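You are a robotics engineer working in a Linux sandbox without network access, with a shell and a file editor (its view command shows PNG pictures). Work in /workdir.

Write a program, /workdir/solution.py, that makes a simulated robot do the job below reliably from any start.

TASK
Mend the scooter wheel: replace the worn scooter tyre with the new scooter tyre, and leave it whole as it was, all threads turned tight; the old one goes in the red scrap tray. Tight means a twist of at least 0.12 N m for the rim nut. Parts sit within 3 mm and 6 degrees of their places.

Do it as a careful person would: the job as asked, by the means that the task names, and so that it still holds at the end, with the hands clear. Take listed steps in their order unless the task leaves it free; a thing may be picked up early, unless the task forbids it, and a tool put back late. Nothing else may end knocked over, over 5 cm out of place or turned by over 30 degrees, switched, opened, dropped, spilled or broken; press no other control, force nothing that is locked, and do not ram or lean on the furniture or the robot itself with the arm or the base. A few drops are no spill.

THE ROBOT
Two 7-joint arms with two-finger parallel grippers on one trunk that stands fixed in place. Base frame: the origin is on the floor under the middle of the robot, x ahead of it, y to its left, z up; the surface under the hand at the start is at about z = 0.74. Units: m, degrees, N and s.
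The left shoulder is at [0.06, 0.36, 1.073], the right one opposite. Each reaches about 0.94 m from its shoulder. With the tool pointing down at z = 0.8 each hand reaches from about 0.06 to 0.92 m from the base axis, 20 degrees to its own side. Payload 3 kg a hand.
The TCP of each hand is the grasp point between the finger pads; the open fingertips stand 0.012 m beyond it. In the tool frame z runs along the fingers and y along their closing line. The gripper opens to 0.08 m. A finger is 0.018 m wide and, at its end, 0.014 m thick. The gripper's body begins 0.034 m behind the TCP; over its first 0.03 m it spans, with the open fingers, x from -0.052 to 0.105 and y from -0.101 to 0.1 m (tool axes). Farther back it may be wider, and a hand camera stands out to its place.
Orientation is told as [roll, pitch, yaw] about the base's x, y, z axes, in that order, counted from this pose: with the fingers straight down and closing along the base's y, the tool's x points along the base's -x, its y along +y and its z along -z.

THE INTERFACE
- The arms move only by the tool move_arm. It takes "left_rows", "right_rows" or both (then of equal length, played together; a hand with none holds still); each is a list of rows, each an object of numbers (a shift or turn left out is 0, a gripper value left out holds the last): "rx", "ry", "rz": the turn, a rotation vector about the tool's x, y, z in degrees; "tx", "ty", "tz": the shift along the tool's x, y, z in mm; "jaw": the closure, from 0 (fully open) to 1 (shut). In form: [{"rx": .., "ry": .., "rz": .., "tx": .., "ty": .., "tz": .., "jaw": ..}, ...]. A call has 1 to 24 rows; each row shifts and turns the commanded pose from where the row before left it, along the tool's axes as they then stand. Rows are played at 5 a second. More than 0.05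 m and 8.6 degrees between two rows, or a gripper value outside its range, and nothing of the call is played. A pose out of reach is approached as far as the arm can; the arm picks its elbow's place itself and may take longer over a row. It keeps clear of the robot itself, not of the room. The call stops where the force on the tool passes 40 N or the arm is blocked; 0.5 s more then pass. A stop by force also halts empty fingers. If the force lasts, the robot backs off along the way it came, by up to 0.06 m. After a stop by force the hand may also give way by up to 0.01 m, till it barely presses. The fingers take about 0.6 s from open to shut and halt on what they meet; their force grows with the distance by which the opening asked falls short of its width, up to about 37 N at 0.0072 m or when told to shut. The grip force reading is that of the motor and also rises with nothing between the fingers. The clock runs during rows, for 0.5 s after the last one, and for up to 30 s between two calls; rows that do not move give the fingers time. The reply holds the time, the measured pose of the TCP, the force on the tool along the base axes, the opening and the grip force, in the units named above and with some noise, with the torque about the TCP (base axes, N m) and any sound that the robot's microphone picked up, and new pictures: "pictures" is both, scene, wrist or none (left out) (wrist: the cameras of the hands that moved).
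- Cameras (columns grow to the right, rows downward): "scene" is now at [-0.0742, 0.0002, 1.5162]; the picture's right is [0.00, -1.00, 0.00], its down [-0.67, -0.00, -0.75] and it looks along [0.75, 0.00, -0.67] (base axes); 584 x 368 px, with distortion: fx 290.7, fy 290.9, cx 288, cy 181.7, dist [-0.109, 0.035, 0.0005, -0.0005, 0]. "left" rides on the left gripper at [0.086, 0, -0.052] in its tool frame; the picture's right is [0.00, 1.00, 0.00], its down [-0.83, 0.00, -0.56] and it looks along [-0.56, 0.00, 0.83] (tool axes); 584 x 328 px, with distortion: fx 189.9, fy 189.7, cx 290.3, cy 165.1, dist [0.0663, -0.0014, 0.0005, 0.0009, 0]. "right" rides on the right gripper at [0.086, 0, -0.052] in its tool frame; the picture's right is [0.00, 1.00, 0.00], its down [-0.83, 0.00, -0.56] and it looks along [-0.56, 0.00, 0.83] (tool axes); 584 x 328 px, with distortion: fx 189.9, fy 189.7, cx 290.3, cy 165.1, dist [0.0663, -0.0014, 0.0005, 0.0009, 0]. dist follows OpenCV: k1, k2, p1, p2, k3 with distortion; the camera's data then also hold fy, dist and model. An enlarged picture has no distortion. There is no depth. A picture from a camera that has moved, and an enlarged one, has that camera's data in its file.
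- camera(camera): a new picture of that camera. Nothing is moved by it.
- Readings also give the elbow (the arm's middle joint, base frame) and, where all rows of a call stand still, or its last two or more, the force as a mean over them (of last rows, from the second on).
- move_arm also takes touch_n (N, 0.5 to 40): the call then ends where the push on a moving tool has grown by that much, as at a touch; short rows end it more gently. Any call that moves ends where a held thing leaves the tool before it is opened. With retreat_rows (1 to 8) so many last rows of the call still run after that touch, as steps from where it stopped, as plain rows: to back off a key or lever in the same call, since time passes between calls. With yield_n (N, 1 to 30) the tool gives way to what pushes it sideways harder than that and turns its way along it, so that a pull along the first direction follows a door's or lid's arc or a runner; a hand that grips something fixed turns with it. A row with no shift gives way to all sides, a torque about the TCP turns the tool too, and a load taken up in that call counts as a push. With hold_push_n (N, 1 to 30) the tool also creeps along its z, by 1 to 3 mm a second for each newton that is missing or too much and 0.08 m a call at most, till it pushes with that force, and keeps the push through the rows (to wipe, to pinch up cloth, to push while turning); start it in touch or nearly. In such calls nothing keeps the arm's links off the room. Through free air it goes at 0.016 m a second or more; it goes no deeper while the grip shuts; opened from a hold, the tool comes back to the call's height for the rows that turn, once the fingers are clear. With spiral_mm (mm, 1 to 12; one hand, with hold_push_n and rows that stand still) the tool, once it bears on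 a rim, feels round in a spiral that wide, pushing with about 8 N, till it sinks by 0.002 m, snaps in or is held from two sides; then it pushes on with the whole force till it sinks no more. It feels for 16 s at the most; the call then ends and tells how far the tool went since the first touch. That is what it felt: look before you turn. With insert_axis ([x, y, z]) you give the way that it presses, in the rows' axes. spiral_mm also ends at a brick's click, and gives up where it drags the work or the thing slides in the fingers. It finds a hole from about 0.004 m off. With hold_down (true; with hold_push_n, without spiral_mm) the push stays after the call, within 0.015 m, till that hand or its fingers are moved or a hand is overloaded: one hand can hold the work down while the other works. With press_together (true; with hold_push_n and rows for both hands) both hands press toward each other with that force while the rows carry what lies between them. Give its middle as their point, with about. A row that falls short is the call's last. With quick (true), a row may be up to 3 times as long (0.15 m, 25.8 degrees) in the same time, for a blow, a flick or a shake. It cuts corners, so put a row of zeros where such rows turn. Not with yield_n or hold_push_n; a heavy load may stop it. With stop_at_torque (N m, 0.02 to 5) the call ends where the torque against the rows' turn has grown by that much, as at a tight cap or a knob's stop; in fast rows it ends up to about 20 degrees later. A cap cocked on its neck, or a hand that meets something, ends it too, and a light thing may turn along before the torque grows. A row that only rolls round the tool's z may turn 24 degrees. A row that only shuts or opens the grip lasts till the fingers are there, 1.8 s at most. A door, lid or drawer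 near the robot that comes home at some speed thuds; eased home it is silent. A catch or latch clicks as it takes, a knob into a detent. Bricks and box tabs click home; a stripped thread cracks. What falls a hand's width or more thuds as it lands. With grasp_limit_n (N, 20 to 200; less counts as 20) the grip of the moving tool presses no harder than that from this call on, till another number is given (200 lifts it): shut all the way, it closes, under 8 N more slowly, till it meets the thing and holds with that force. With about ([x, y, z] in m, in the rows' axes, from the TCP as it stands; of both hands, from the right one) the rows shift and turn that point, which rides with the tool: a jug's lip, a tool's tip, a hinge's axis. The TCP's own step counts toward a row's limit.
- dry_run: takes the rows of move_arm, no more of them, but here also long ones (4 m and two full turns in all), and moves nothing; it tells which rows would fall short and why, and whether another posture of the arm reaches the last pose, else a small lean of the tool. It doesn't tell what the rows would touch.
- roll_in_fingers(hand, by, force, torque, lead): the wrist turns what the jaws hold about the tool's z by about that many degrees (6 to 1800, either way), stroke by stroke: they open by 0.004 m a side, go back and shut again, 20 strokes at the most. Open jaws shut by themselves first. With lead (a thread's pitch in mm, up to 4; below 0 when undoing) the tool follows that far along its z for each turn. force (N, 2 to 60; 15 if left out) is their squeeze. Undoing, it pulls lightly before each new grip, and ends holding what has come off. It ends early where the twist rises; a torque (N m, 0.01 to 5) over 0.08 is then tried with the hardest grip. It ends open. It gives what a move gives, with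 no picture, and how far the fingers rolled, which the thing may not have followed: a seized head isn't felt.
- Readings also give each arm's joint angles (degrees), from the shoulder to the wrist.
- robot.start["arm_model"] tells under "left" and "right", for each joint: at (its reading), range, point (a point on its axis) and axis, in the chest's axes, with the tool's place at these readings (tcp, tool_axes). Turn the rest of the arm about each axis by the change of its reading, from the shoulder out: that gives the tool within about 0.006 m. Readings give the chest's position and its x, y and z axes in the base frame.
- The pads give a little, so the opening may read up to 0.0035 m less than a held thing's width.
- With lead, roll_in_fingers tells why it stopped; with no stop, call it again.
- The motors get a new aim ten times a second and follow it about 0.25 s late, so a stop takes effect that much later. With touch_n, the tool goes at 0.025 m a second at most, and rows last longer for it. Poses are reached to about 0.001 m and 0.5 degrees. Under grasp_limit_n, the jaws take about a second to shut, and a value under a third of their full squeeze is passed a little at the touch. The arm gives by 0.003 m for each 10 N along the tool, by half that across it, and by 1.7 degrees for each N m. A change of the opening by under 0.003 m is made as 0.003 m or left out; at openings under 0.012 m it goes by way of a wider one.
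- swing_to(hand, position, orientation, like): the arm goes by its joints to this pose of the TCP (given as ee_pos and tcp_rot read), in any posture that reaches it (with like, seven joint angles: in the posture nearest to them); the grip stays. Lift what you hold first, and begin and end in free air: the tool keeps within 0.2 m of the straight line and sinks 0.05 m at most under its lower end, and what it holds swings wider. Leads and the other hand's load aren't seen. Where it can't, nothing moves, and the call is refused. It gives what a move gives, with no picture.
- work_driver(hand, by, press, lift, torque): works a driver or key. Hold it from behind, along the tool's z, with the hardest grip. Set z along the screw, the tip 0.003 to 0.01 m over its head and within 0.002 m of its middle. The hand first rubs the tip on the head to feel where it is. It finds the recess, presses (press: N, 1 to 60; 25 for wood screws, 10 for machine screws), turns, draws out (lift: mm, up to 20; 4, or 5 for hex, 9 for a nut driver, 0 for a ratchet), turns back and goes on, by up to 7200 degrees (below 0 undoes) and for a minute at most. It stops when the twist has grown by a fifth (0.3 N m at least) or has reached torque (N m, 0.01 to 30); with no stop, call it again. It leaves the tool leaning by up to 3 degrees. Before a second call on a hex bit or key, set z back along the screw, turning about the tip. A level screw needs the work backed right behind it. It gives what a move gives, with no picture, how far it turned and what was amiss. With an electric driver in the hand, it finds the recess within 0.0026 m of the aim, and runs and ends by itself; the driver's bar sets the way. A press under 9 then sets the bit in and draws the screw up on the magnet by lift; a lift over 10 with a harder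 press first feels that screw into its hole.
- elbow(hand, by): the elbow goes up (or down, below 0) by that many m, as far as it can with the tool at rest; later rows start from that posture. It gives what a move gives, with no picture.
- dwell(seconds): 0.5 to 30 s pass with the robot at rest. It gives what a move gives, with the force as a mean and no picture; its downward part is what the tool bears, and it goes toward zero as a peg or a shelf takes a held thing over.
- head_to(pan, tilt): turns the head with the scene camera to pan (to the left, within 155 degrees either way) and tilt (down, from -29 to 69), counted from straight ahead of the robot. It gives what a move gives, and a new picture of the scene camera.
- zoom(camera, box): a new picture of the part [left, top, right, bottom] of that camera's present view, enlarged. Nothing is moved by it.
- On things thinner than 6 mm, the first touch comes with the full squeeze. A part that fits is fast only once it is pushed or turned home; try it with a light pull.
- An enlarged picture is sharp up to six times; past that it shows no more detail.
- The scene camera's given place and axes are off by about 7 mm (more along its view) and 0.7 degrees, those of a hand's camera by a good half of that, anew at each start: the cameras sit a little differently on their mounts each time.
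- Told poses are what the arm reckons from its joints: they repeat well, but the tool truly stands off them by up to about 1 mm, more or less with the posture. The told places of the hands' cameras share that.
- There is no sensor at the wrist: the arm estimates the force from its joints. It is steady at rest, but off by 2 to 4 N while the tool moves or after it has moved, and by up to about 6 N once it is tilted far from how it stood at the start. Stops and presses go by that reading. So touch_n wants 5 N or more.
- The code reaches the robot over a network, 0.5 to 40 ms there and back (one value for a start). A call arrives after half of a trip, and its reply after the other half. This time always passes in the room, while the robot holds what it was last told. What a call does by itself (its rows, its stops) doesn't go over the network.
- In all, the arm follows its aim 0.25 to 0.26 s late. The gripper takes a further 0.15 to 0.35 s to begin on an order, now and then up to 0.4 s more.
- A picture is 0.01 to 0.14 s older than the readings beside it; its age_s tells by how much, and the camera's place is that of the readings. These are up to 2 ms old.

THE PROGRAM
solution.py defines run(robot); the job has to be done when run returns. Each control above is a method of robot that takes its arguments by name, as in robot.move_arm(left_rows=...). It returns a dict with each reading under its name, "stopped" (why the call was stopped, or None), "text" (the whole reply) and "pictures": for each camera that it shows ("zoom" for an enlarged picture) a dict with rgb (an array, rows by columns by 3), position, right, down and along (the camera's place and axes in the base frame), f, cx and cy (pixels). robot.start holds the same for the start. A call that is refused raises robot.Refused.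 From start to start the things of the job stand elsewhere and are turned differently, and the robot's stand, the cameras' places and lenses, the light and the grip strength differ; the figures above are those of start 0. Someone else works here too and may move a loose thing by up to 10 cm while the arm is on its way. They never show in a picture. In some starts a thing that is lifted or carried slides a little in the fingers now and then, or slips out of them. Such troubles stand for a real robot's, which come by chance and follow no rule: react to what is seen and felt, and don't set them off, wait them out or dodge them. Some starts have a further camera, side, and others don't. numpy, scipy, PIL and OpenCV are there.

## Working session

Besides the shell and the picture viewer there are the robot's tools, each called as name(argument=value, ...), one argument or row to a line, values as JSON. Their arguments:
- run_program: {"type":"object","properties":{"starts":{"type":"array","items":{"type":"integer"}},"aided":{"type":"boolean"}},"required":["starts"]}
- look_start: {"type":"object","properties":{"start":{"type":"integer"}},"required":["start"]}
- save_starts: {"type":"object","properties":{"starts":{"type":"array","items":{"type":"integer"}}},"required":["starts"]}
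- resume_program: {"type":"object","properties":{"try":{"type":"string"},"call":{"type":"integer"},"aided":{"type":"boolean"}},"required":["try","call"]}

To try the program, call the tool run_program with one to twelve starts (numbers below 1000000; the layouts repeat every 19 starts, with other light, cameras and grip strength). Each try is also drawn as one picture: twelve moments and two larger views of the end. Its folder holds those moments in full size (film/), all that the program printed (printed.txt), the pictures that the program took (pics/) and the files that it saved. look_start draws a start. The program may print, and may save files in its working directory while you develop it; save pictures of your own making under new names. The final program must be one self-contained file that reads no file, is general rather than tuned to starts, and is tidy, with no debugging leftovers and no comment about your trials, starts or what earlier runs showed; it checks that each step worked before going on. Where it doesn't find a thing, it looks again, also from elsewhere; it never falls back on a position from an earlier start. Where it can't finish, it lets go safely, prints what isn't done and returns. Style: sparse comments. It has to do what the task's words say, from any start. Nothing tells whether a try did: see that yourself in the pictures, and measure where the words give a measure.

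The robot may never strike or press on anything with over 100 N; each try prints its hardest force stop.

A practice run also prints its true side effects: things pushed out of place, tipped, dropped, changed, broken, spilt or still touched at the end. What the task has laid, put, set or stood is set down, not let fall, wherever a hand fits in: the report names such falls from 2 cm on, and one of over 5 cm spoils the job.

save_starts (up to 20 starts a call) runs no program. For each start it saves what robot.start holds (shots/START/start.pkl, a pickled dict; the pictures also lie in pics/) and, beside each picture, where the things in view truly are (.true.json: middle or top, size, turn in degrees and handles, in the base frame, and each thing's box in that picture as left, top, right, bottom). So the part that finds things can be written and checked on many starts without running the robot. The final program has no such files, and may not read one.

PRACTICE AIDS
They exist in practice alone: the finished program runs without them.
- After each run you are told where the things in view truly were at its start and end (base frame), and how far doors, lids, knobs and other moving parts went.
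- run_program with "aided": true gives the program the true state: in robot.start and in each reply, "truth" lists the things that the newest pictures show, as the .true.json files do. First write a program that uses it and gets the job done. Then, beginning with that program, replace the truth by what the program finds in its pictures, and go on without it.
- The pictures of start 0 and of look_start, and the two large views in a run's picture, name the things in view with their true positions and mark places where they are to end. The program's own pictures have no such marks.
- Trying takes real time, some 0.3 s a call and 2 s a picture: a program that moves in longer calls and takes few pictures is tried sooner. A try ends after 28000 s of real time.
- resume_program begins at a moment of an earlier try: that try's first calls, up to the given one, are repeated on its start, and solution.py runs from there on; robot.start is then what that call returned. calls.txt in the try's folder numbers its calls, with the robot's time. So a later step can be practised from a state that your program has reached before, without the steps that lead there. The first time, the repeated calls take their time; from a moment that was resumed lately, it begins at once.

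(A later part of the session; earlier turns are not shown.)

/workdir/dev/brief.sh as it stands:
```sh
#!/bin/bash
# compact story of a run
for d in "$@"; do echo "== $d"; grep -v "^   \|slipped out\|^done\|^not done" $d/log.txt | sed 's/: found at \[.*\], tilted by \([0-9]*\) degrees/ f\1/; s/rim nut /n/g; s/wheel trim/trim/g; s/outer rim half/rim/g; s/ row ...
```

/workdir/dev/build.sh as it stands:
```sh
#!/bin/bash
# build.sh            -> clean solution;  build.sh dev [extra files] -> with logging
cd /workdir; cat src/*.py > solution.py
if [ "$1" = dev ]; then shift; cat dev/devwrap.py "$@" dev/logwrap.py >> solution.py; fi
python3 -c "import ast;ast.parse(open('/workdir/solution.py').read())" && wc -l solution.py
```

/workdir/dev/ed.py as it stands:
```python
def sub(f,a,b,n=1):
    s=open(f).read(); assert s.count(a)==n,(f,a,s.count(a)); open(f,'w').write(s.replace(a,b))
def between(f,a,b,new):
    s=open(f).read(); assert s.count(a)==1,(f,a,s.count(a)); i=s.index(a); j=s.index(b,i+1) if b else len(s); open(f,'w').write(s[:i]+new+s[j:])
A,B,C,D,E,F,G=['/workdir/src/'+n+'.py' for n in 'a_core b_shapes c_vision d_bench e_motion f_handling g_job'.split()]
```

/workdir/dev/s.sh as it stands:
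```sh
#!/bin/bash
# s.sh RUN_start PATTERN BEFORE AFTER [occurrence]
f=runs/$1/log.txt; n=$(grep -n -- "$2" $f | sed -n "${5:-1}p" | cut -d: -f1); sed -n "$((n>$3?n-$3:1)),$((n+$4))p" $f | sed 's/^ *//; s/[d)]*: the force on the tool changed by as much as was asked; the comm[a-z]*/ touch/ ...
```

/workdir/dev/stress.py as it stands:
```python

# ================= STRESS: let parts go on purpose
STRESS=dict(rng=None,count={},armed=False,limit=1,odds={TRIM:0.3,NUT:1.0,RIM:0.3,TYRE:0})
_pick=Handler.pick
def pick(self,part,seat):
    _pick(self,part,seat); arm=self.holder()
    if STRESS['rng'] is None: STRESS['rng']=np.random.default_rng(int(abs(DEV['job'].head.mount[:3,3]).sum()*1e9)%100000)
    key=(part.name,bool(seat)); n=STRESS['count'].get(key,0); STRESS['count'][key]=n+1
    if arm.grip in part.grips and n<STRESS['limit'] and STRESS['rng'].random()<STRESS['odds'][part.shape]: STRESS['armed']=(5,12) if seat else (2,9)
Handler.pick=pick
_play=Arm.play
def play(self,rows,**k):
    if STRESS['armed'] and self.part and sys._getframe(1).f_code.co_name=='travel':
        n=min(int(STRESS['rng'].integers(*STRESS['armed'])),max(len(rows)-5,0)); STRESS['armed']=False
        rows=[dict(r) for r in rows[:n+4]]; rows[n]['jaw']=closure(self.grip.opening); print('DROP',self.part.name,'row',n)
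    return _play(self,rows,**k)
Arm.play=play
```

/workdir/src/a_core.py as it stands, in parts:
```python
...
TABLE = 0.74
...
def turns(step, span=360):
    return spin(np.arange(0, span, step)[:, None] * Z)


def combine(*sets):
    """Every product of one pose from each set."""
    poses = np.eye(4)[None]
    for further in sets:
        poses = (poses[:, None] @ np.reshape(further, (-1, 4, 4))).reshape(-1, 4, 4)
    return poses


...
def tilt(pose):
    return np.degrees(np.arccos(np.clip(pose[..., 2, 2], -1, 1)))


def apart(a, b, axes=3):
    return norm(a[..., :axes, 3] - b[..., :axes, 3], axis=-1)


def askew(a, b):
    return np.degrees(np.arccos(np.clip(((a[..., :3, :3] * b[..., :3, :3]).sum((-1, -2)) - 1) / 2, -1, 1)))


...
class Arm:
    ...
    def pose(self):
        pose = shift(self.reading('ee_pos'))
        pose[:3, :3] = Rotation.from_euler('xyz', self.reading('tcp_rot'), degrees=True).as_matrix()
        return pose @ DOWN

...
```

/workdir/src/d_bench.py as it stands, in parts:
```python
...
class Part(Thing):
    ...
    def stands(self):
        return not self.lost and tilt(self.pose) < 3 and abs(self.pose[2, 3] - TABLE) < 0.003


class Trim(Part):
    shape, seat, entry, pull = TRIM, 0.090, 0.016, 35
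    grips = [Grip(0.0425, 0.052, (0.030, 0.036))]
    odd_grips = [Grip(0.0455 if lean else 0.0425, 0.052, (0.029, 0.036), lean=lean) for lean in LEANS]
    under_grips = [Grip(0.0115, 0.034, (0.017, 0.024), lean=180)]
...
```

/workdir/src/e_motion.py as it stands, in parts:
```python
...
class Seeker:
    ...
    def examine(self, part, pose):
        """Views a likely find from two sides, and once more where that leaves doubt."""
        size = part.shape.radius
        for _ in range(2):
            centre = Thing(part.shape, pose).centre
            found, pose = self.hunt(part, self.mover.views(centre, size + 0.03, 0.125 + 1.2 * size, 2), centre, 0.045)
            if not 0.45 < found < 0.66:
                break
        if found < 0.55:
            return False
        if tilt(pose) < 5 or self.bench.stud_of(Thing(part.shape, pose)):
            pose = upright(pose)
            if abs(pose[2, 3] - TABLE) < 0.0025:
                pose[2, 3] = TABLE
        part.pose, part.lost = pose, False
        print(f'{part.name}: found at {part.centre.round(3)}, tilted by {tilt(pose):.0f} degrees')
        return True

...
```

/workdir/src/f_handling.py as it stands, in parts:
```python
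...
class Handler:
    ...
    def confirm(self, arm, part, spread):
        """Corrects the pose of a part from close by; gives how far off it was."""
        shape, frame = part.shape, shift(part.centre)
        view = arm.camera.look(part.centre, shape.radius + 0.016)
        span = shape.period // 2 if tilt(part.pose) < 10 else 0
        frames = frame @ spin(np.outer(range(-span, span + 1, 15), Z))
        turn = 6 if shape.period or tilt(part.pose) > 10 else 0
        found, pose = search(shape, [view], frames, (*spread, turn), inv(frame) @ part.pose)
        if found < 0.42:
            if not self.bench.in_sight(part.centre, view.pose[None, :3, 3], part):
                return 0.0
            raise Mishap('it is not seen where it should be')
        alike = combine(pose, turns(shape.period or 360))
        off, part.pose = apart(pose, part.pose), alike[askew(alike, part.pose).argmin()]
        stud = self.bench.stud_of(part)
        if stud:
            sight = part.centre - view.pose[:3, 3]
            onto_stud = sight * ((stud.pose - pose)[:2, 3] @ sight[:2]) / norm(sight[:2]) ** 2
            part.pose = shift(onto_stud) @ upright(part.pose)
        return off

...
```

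```bash
cd /workdir && sed -n 63,72p runs/030_start400/log.txt | cut -c1-230; echo; dev/s.sh 030_start400 'nut 3: it slipped' 4 6 | cut -c1-230; echo; dev/s.sh 030_start404 'fingers met' 8 12 | cut -c1-230; echo; dev/s.sh 030_start411 'nut 4: it slipped' 3 26 | cut -c1-230; grep -c slipped runs/030_*/log.txt
```

```text
    [516] choose outer rim half left lean 0 usual True tilt 0 spare 0.185 cost 0.6 risk 0.0 
    [520] confirm #38 outer rim half [0.85] [0.6693 0.2906 0.74  ]  
    [525] grasp l [0.6693 0.2909 0.7699] lean 0 twist -38 w 0.0296 F [-1.2 -0.4  1. ] 
       [529] call 207 travel  : the held thing left the tool; the commanded pose is now the measu [0.6716, 0.2829, 0.9] [-1.2, 0.2, 1.3]
outer rim half: it slipped out of the fingers
    [532] hunt #39 n1 at [0.67   0.2806 0.776 ] -> 0.89 [0.6415 0.2904 0.7528] tilt 1 
    [539] hunt #41 n2 at [0.6415 0.2904 0.7528] -> 0.85 [0.6425 0.2903 0.7542] tilt 1 cpu 3
outer rim half: found at [0.642 0.29  0.754], tilted by 0 degrees
    [539] find  cpu 5
    [539] choose outer rim half left lean 0 usual True tilt 0 spare 0.212 cost 0.5 risk 0.0 

[832] choose n3 left lean 0 usual True tilt 0 spare 0.151 cost 0.2 risk 0.0 
[835] confirm #55 n3 [0.92] [0.6896 0.5108 0.74 ] 
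[840] grasp l [0.6896 0.5103 0.7645] lean 0 twist -88 w 0.0144 F [0.7 0.3 1.1] 
[845] call 416 travel ['heard: thud'] ): the held thing left the tool; the commanded pose is now the meas [0.7264, 0.2866, 0.8897] [1.0, 0.1, 0.6]
n3: it slipped out of the fingers
[849] hunt #56 n1 at [0.73 0.2806 0.752 ] -> 0.62 [0.7225 0.3257 0.7537] tilt 4 
[855] hunt #58 n2 at [0.7225 0.3257 0.7537] -> 0.80 [0.7226 0.3244 0.7515] tilt 1 
n3: found at [0.723 0.324 0.751], tilted by 0 degrees
[855] find 
[855] choose n3 left lean 0 usual True tilt 0 spare 0.135 cost 0.2 risk 0.0 
[858] confirm #59 n3 [0.87] [0.7231 0.3248 0.74 ] 


[470] check_hold #33 [0.73, 0.73] change 1.0 hold [-0.7 0.6 0.4] 
[476] insert off [ 0.3 -1.3 2.8] r [ 0.8023 -0.4004 0.7989] lean 20 twist 51 w 0.0732 F [-0.1 1.4 -5.3] 
[479] confirm #34 worn tyre [0.9] [ 0.8022 -0.4003 0.7442] 
done: put the worn tyre in the scrap tray
[479] choose new tyre left lean 20 usual True tilt 20 spare 0.033 cost 1.2 risk 0.0 
[489] confirm #35 new tyre [0.81] [0.782 0.1702 0.74 ] 
[494] call 186 reach_in touch [0.7825, 0.1662, 0.8027] [0.8, 0.8, 2.5]
[495] call 187 reach_in touch [0.7828, 0.166, 0.8027] [0.7, 0.0, 1.7]
new tyre: the fingers met something on their way to it
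[500] hunt #36 n1 at [0.7804 0.1707 0.764 ] -> 0.90 [0.7805 0.1708 0.7652] tilt 1 
[506] hunt #38 n2 at [0.7805 0.1708 0.7652] -> 0.91 [0.7798 0.1707 0.7656] tilt 0 
new tyre: found at [0.78 0.171 0.765], tilted by 0 degrees
[506] find cpu 3
[506] choose new tyre left lean 20 usual True tilt 20 spare 0.065 cost 1.3 risk 0.0 
[513] confirm #39 new tyre [0.87] [0.7798 0.1711 0.74 ] 
[523] grasp l [0.7798 0.1714 0.791 ] lean 20 twist -54 w 0.0741 F [ 0.4 1.3 -1.2] 
[530] check_hold #40 [0.63, 0.63] change 0.9 hold [ 0.4 0.3 -0.8] 
[536] insert off [-0.4 -0.4 1.7] l [ 0.7401 -0.0694 0.8223] lean 20 twist -100 w 0.0741 F [ 1. -0.3 -4.6] 
[540] confirm #41 new tyre [0.78] [ 0.7402 -0.0693 0.7699] 
done: fit the new tyre
[540] choose outer rim half right lean 0 usual True tilt 0 spare 0.079 cost 0.5 risk 0.0 


[974] confirm #58 n4 [0.88] [0.663 0.38 0.74 ] 
[978] grasp l [0.6628 0.3805 0.7641] lean 0 twist -76 w 0.0147 F [0.5 0.5 0.6] 
[981] call 527 travel : the held thing left the tool; the commanded pose is now the measu [0.6685, 0.3487, 0.835] [0.0, 0.0, 1.4]
n4: it slipped out of the fingers
[985] hunt #59 n1 at [0.6707 0.3493 0.752 ] -> 0.76 [0.6488 0.3485 0.7475] tilt 102 
[991] hunt #61 n2 at [0.6488 0.3485 0.7475] -> 0.81 [0.6485 0.3484 0.7487] tilt 100 
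n4: found at [0.648 0.348 0.749], tilted by 100 degrees
[991] find cpu 3
[991] choose n4 left lean 60 usual False tilt 40 spare 0.239 cost 5.6 risk 0.0 
[1000] confirm #62 n4 [0.76] [0.6538 0.3567 0.7507] 
[1005] grasp l [0.6449 0.3406 0.7565] lean 40 twist -73 w 0.0164 F [ 2.6 -0.3 -2.6] 
[1012] check_hold #63 [0.64, 0.68, 0.56, 0.76, 0.75, 0.87, 0.58, 0.72] change 10.8 hold [ 1.9 0.1 -2.5] 
[1014] check_hold #64 [0.7, 0.81, 0.82, 0.85, 0.87, 0.88, 0.75, 0.8] change 3.7 hold [ 3.6 0.2 -5.7] 
[1017] call 550 lower touch [0.7417, 0.2526, 0.7621] [0.1, 0.2, 3.7]
[1019] call 551 lower touch [0.7416, 0.2521, 0.7621] [-0.1, -0.1, 4.1]
[1019] set_down off [1.1 0.4 8.2] l [0.7416 0.2521 0.7621] lean 31 twist -36 w 0.0164 F [-0.1 -0.1 4.1] 
n4: something lies on its spot
[1022] check_hold #65 [0.67, 0.71, 0.73, 0.72, 0.84, 0.81, 0.79, 0.78] change 3.8 hold [ 5.7 -0.2 -2.6] 
[1025] call 555 lower touch [0.6815, 0.2381, 0.7636] [-0.9, 1.2, 3.1]
[1026] call 556 lower touch [0.6814, 0.2381, 0.7636] [-1.1, 1.4, 3.0]
[1026] set_down off [0.4 0.3 3.9] l [0.6814 0.2381 0.7636] lean 19 twist -34 w 0.0164 F [-1.1 1.4 3. ] 
[1030] hunt #66 n1 at [0.6807 0.2293 0.752 ] -> 0.75 [0.6796 0.248 0.7507] tilt 2 
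[1036] hunt #68 n2 at [0.6796 0.248 0.7507] -> 0.75 [0.6798 0.2465 0.7521] tilt 2 
n4: found at [0.68 0.246 0.751], tilted by 0 degrees
[1036] find 
[1036] choose n4 left lean 0 usual True tilt 0 spare 0.167 cost 0.2 risk 0.0 
[1038] confirm #69 n4 [0.87] [0.6801 0.2468 0.74 ] 
[1043] grasp l [0.6806 0.2465 0.7648] lean 0 twist 53 w 0.0143 F [0.9 1.5 1.6] 
[1048] check_hold #70 [0.89, 0.87] change 0.6 hold [0.3 0.1 0.5] 
[1052] call 575 lower touch [0.7168, 0.0538, 0.856] [-1.8, 3.3, 2.3]

runs/030_start400/log.txt:2
runs/030_start401/log.txt:0
runs/030_start402/log.txt:0
runs/030_start403/log.txt:0
runs/030_start404/log.txt:0
runs/030_start405/log.txt:2
runs/030_start406/log.txt:0
runs/030_start407/log.txt:0
runs/030_start408/log.txt:0
runs/030_start409/log.txt:0
runs/030_start410/log.txt:0
runs/030_start411/log.txt:1
```

View /workdir/runs/030_start400/film.png

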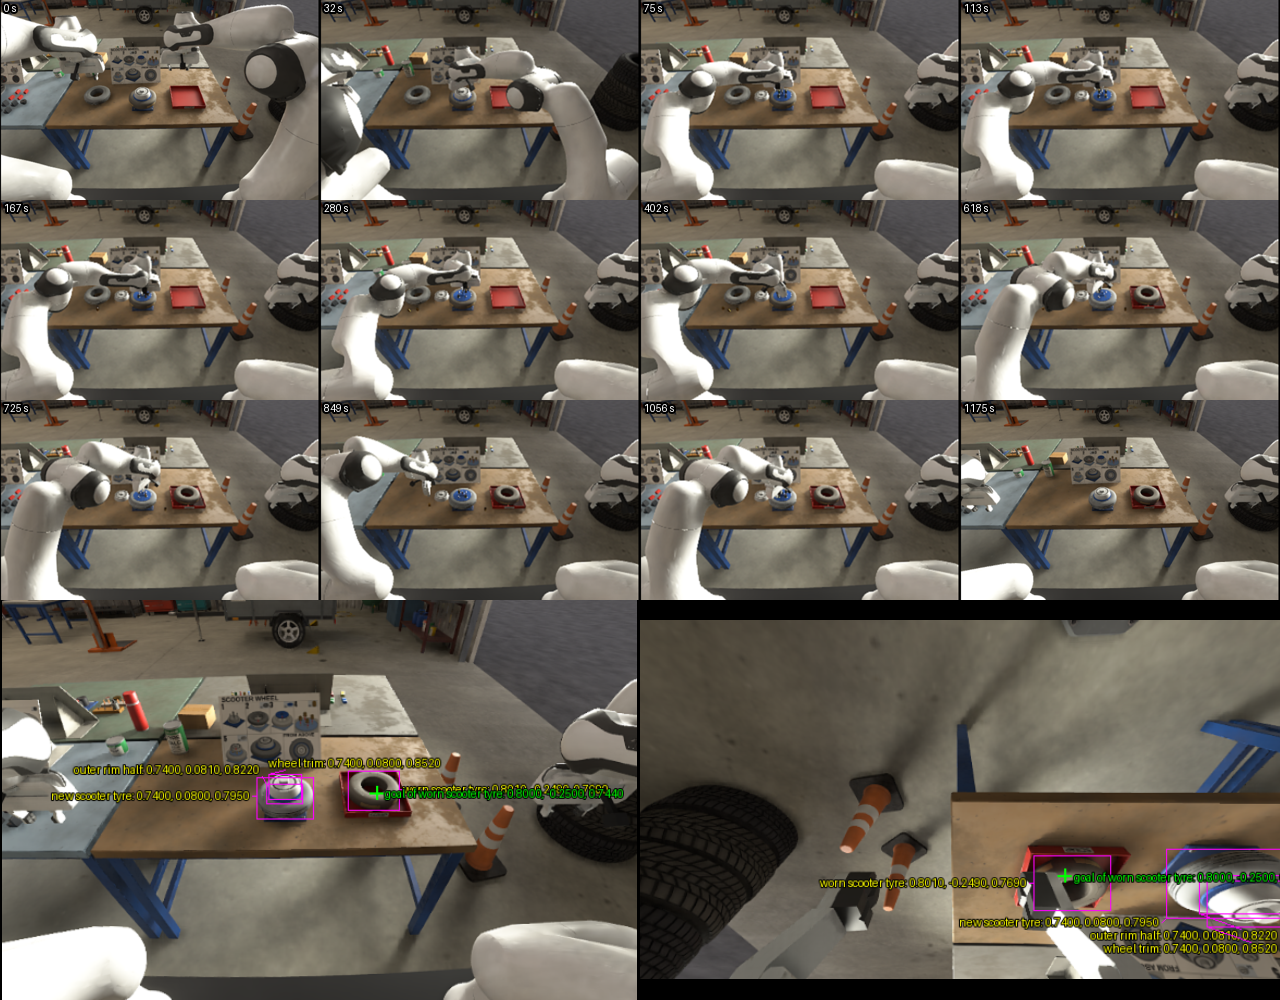

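```bash
cd /workdir && rm -rf dev/src_v3 && cp -r src dev/src_v3 && cat > /tmp/e.py <<'EOF'
exec(open('/workdir/dev/ed.py').read())
sub(D,"""        return not self.lost and tilt(self.pose) < 3 and abs(self.pose[2, 3] - TABLE) < 0.003
""","""        return not self.lost and tilt(self.pose) < 3 and abs(self.pose[2, 3] - TABLE) < 0.003

    def seen_at(self, pose):
        \"\"\"Takes, of the poses that look the same, the one that is turned least from the last.\"\"\"
        alike = combine(pose, turns(self.shape.period or 5))
        self.pose, self.lost = alike[askew(alike, self.pose).argmin()], False
""")
sub(E,"        part.pose, part.lost = pose, False\n","        part.seen_at(pose)\n")
sub(F,"""        alike = combine(pose, turns(shape.period or 360))
        off, part.pose = apart(pose, part.pose), alike[askew(alike, part.pose).argmin()]
""","""        off = apart(pose, part.pose)
        part.seen_at(pose)
""")
EOF
python3 /tmp/e.py; python3 dev/mock2.py 5 | tail -3; dev/build.sh dev dev/stress.py; cat dev/drops.py
```

```text
  put wheel trim [ 0.74  -0.07   0.869] yaw 30 lean 0 spare 0.068
press on the wheel trim 894
[-0.2 -0.6  0. ] [0.48 0.63 0.  ]
1643 solution.py
import re,glob,sys,collections,numpy as np
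C=collections.Counter()
for d in sorted(glob.glob('runs/%s_*'%sys.argv[1])):
    L=open(d+'/log.txt').read().splitlines(); W=None; out=[]; cur=None
    for l in L:
        m=re.search(r'calibrate_hand .* \[\s*([-\d.]+)\s+([-\d.]+)',l)
        if m and W is None: W=np.array([float(m[1]),float(m[2])])
        if l.startswith('DROP'): cur=['D'+l.split()[-1]]; out.append(cur)
        if cur is None: continue
        m=re.search(r'nut \d: found at \[\s*([-\d.]+)\s+([-\d.]+)\s+([-\d.]+)\s*\], tilted by (\d+)',l)
        if m:
            p=np.array([float(m[1]),float(m[2])])-W; z=float(m[3])
            cur.append(('rim%.0f'%(1000*np.hypot(*p)) if z>0.8 else '(%.0f,%.0f)'%tuple(100*p))+'/'+m[4])
        elif 'nowhere' in l: cur.append('GONE')
        elif 'push_out True' in l: cur.append('PUSH')
        elif 'no hand' in l: cur.append('NOHAND')
        elif re.search(r'choose rim nut.*usual False',l): cur.append('c%.0f'%float(re.search(r'cost ([\d.]+)',l)[1]))
        elif re.match(r'rim nut \d: ',l) and len(cur)>1 and 'pushed' not in l: cur.append('!'+' '.join(l.split()[3:7]))
    print(d[5:],W)
    for c in out: print('   ',' '.join(c[:13])[:170]); C[c[1][:3] if len(c)>1 and c[1][0]!='(' else 'table']+=1
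print(C)
```

run_program(
  starts=[500,501,502,503,504,505,506,507,508,509,510,511],
  aided=true,
)

```text
start 500: the program ran to its end; ended at 1447 s after 822 calls; force stops 0; side effects: none; picture: runs/031_start500/film.png
truly, at the start (base frame, m): new scooter tyre middle [0.802, 0.398, 0.765], turned 157.0 degrees; outer rim half middle [0.74, 0.08, 0.822], turned -90.0 degrees; wheel trim middle [0.74, 0.08, 0.852], turned -90.0 degrees; worn scooter tyre middle [0.74, 0.08, 0.795], turned -90.0 degrees; red scrap tray top [0.8, -0.25, 0.744], turned -90.0 degrees; scrap tray middle [0.8, -0.25, 0.754], turned -90.0 degrees
truly, at the end (base frame, m): new scooter tyre middle [0.74, 0.079, 0.795], turned 139.0 degrees; outer rim half middle [0.74, 0.08, 0.822], turned 0.0 degrees; wheel trim middle [0.74, 0.08, 0.852], turned -90.0 degrees; worn scooter tyre middle [0.799, -0.252, 0.769], turned -147.0 degrees; red scrap tray top [0.8, -0.25, 0.744], turned -90.0 degrees

start 501: the program ran to its end; ended at 1815 s after 1036 calls; force stops 0; side effects: none; picture: runs/031_start501/film.png
truly, at the start (base frame, m): new scooter tyre middle [0.819, 0.401, 0.765], turned -59.0 degrees; outer rim half middle [0.74, -0.02, 0.822], turned -90.0 degrees; wheel trim middle [0.74, -0.02, 0.852], turned -90.0 degrees; worn scooter tyre middle [0.74, -0.02, 0.795], turned -90.0 degrees; red scrap tray top [0.8, -0.35, 0.744], turned -90.0 degrees
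truly, at the end (base frame, m): new scooter tyre middle [0.74, -0.02, 0.795], turned -149.0 degrees; outer rim half middle [0.739, -0.02, 0.822], turned 90.0 degrees; wheel trim middle [0.74, -0.02, 0.852], turned -93.0 degrees; worn scooter tyre middle [0.799, -0.351, 0.769], turned -156.0 degrees; red scrap tray top [0.8, -0.35, 0.744], turned -90.0 degrees

start 502: the program ran to its end; ended at 1588 s after 873 calls; force stops 0; side effects: none; picture: runs/031_start502/film.png
truly, at the start (base frame, m): new scooter tyre middle [0.9, 0.398, 0.765], turned -35.0 degrees; outer rim half middle [0.74, 0.03, 0.822], turned -90.0 degrees; wheel trim middle [0.74, 0.03, 0.852], turned -90.0 degrees; worn scooter tyre middle [0.74, 0.03, 0.795], turned -90.0 degrees; red scrap tray top [0.8, -0.3, 0.744], turned -90.0 degrees
truly, at the end (base frame, m): new scooter tyre middle [0.74, 0.03, 0.795], turned 166.0 degrees; outer rim half middle [0.74, 0.03, 0.822], turned -91.0 degrees; wheel trim middle [0.74, 0.03, 0.852], turned 179.0 degrees; worn scooter tyre middle [0.801, -0.3, 0.769], turned -150.0 degrees; red scrap tray top [0.8, -0.3, 0.744], turned -90.0 degrees

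start 503: the program ran to its end; ended at 1705 s after 957 calls; force stops 0; side effects: none; picture: runs/031_start503/film.png
truly, at the start (base frame, m): new scooter tyre middle [0.792, 0.461, 0.765], turned -66.0 degrees; outer rim half middle [0.79, 0.13, 0.822], turned -90.0 degrees; wheel trim middle [0.79, 0.13, 0.852], turned -90.0 degrees; worn scooter tyre middle [0.79, 0.13, 0.795], turned -90.0 degrees; red scrap tray top [0.85, -0.2, 0.744], turned -90.0 degrees; scrap tray middle [0.85, -0.2, 0.754], turned -90.0 degrees
truly, at the end (base frame, m): new scooter tyre middle [0.79, 0.13, 0.795], turned -177.0 degrees; outer rim half middle [0.79, 0.131, 0.822], turned -90.0 degrees; wheel trim middle [0.79, 0.13, 0.852], turned -6.0 degrees; worn scooter tyre middle [0.854, -0.2, 0.769], turned -147.0 degrees; red scrap tray top [0.85, -0.2, 0.744], turned -90.0 degrees

start 504: the program ran to its end; ended at 1641 s after 893 calls; force stops 0; side effects: none; picture: runs/031_start504/film.png
truly, at the start (base frame, m): new scooter tyre middle [0.774, 0.34, 0.765], turned 158.0 degrees; outer rim half middle [0.74, 0.03, 0.822], turned -90.0 degrees; wheel trim middle [0.74, 0.03, 0.852], turned -90.0 degrees; worn scooter tyre middle [0.74, 0.03, 0.795], turned -90.0 degrees; red scrap tray top [0.8, -0.3, 0.744], turned -90.0 degrees; scrap tray middle [0.8, -0.3, 0.754], turned -90.0 degrees
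truly, at the end (base frame, m): new scooter tyre middle [0.74, 0.03, 0.795], turned 39.0 degrees; outer rim half middle [0.74, 0.03, 0.822], turned -90.0 degrees; wheel trim middle [0.74, 0.03, 0.852], turned -90.0 degrees; worn scooter tyre middle [0.799, -0.299, 0.769], turned -149.0 degrees; red scrap tray top [0.8, -0.3, 0.744], turned -90.0 degrees

start 505: the program ran to its end; ended at 1613 s after 886 calls; force stops 0; side effects: none; picture: runs/031_start505/film.png
truly, at the start (base frame, m): new scooter tyre middle [0.772, 0.28, 0.765], turned 110.0 degrees; outer rim half middle [0.74, 0.03, 0.822], turned -90.0 degrees; wheel trim middle [0.74, 0.03, 0.852], turned -90.0 degrees; worn scooter tyre middle [0.74, 0.03, 0.795], turned -90.0 degrees; red scrap tray top [0.8, -0.3, 0.744], turned -90.0 degrees; scrap tray middle [0.8, -0.3, 0.754], turned -90.0 degrees
truly, at the end (base frame, m): new scooter tyre middle [0.741, 0.03, 0.795], turned 30.0 degrees; outer rim half middle [0.74, 0.03, 0.822], turned -90.0 degrees; wheel trim middle [0.74, 0.03, 0.852], turned -86.0 degrees; worn scooter tyre middle [0.8, -0.3, 0.769], turned -147.0 degrees; red scrap tray top [0.8, -0.3, 0.744], turned -90.0 degrees

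start 506: the program ran to its end; ended at 1849 s after 1011 calls; force stops 0; side effects: none; picture: runs/031_start506/film.png
truly, at the start (base frame, m): new scooter tyre middle [0.785, 0.32, 0.765], turned -98.0 degrees; outer rim half middle [0.74, 0.03, 0.822], turned -90.0 degrees; wheel trim middle [0.74, 0.03, 0.852], turned -90.0 degrees; worn scooter tyre middle [0.74, 0.03, 0.795], turned -90.0 degrees; red scrap tray top [0.8, -0.3, 0.744], turned -90.0 degrees
truly, at the end (base frame, m): new scooter tyre middle [0.74, 0.031, 0.795], turned 154.0 degrees; outer rim half middle [0.74, 0.03, 0.822], turned -90.0 degrees; wheel trim middle [0.74, 0.03, 0.852], turned -126.0 degrees; worn scooter tyre middle [0.799, -0.301, 0.769], turned -147.0 degrees; red scrap tray top [0.8, -0.3, 0.744], turned -90.0 degrees

start 507: the program ran to its end; ended at 1656 s after 956 calls; force stops 0; side effects: none; picture: runs/031_start507/film.png
truly, at the start (base frame, m): new scooter tyre middle [0.809, 0.322, 0.765], turned -141.0 degrees; outer rim half middle [0.74, -0.07, 0.822], turned -90.0 degrees; wheel trim middle [0.74, -0.07, 0.852], turned -90.0 degrees; worn scooter tyre middle [0.74, -0.07, 0.795], turned -90.0 degrees; red scrap tray top [0.8, -0.4, 0.744], turned -90.0 degrees; scrap tray middle [0.8, -0.4, 0.754], turned -90.0 degrees
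truly, at the end (base frame, m): new scooter tyre middle [0.74, -0.07, 0.795], turned 123.0 degrees; outer rim half middle [0.74, -0.07, 0.822], turned -89.0 degrees; wheel trim middle [0.74, -0.07, 0.852], turned -90.0 degrees; worn scooter tyre middle [0.804, -0.397, 0.769], turned -90.0 degrees; red scrap tray top [0.8, -0.4, 0.744], turned -90.0 degrees

start 508: the program ran to its end; ended at 1783 s after 998 calls; force stops 0; side effects: none; picture: runs/031_start508/film.png
truly, at the start (base frame, m): new scooter tyre middle [0.722, 0.296, 0.765], turned -12.0 degrees; outer rim half middle [0.74, 0.03, 0.822], turned -90.0 degrees; wheel trim middle [0.74, 0.03, 0.852], turned -90.0 degrees; worn scooter tyre middle [0.74, 0.03, 0.795], turned -90.0 degrees; red scrap tray top [0.8, -0.3, 0.744], turned -90.0 degrees
truly, at the end (base frame, m): new scooter tyre middle [0.741, 0.03, 0.795], turned -93.0 degrees; outer rim half middle [0.741, 0.031, 0.822], turned -90.0 degrees; wheel trim middle [0.74, 0.03, 0.852], turned -90.0 degrees; worn scooter tyre middle [0.802, -0.3, 0.769], turned -150.0 degrees; red scrap tray top [0.8, -0.3, 0.744], turned -90.0 degrees

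start 509: the program ran to its end; ended at 1727 s after 970 calls; force stops 1, the hardest at 59 N; side effects: none; picture: runs/031_start509/film.png
truly, at the start (base frame, m): new scooter tyre middle [0.746, 0.341, 0.765], turned 147.0 degrees; outer rim half middle [0.74, 0.03, 0.822], turned -90.0 degrees; wheel trim middle [0.74, 0.03, 0.852], turned -90.0 degrees; worn scooter tyre middle [0.74, 0.03, 0.795], turned -90.0 degrees; red scrap tray top [0.8, -0.3, 0.744], turned -90.0 degrees; scrap tray middle [0.8, -0.3, 0.754], turned -90.0 degrees
truly, at the end (base frame, m): new scooter tyre middle [0.74, 0.031, 0.795], turned -42.0 degrees; outer rim half middle [0.74, 0.03, 0.822], turned -89.0 degrees; wheel trim middle [0.74, 0.03, 0.852], turned -90.0 degrees; worn scooter tyre middle [0.801, -0.302, 0.769], turned -149.0 degrees; red scrap tray top [0.8, -0.3, 0.744], turned -90.0 degrees

start 510: the program ran to its end; ended at 1769 s after 979 calls; force stops 0; side effects: none; picture: runs/031_start510/film.png
truly, at the start (base frame, m): new scooter tyre middle [0.728, 0.315, 0.765], turned 53.0 degrees; outer rim half middle [0.74, -0.07, 0.822], turned -90.0 degrees; wheel trim middle [0.74, -0.07, 0.852], turned -90.0 degrees; worn scooter tyre middle [0.74, -0.07, 0.795], turned -90.0 degrees; red scrap tray top [0.8, -0.4, 0.744], turned -90.0 degrees
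truly, at the end (base frame, m): new scooter tyre middle [0.74, -0.071, 0.795], turned -115.0 degrees; outer rim half middle [0.74, -0.071, 0.822], turned -90.0 degrees; wheel trim middle [0.74, -0.07, 0.852], turned -85.0 degrees; worn scooter tyre middle [0.801, -0.402, 0.769], turned -90.0 degrees; red scrap tray top [0.8, -0.4, 0.744], turned -90.0 degrees

start 511: the program ran to its end; ended at 1624 s after 917 calls; force stops 0; side effects: none; picture: runs/031_start511/film.png
truly, at the start (base frame, m): new scooter tyre middle [0.752, 0.293, 0.765], turned 20.0 degrees; outer rim half middle [0.74, -0.02, 0.822], turned -90.0 degrees; wheel trim middle [0.74, -0.02, 0.852], turned -90.0 degrees; worn scooter tyre middle [0.74, -0.02, 0.795], turned -90.0 degrees; red scrap tray top [0.8, -0.35, 0.744], turned -90.0 degrees; scrap tray middle [0.8, -0.35, 0.754], turned -90.0 degrees
truly, at the end (base frame, m): new scooter tyre middle [0.74, -0.02, 0.795], turned -124.0 degrees; outer rim half middle [0.74, -0.02, 0.822], turned -90.0 degrees; wheel trim middle [0.74, -0.02, 0.852], turned -92.0 degrees; worn scooter tyre middle [0.802, -0.352, 0.769], turned -155.0 degrees; red scrap tray top [0.8, -0.35, 0.744], turned -90.0 degrees
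```

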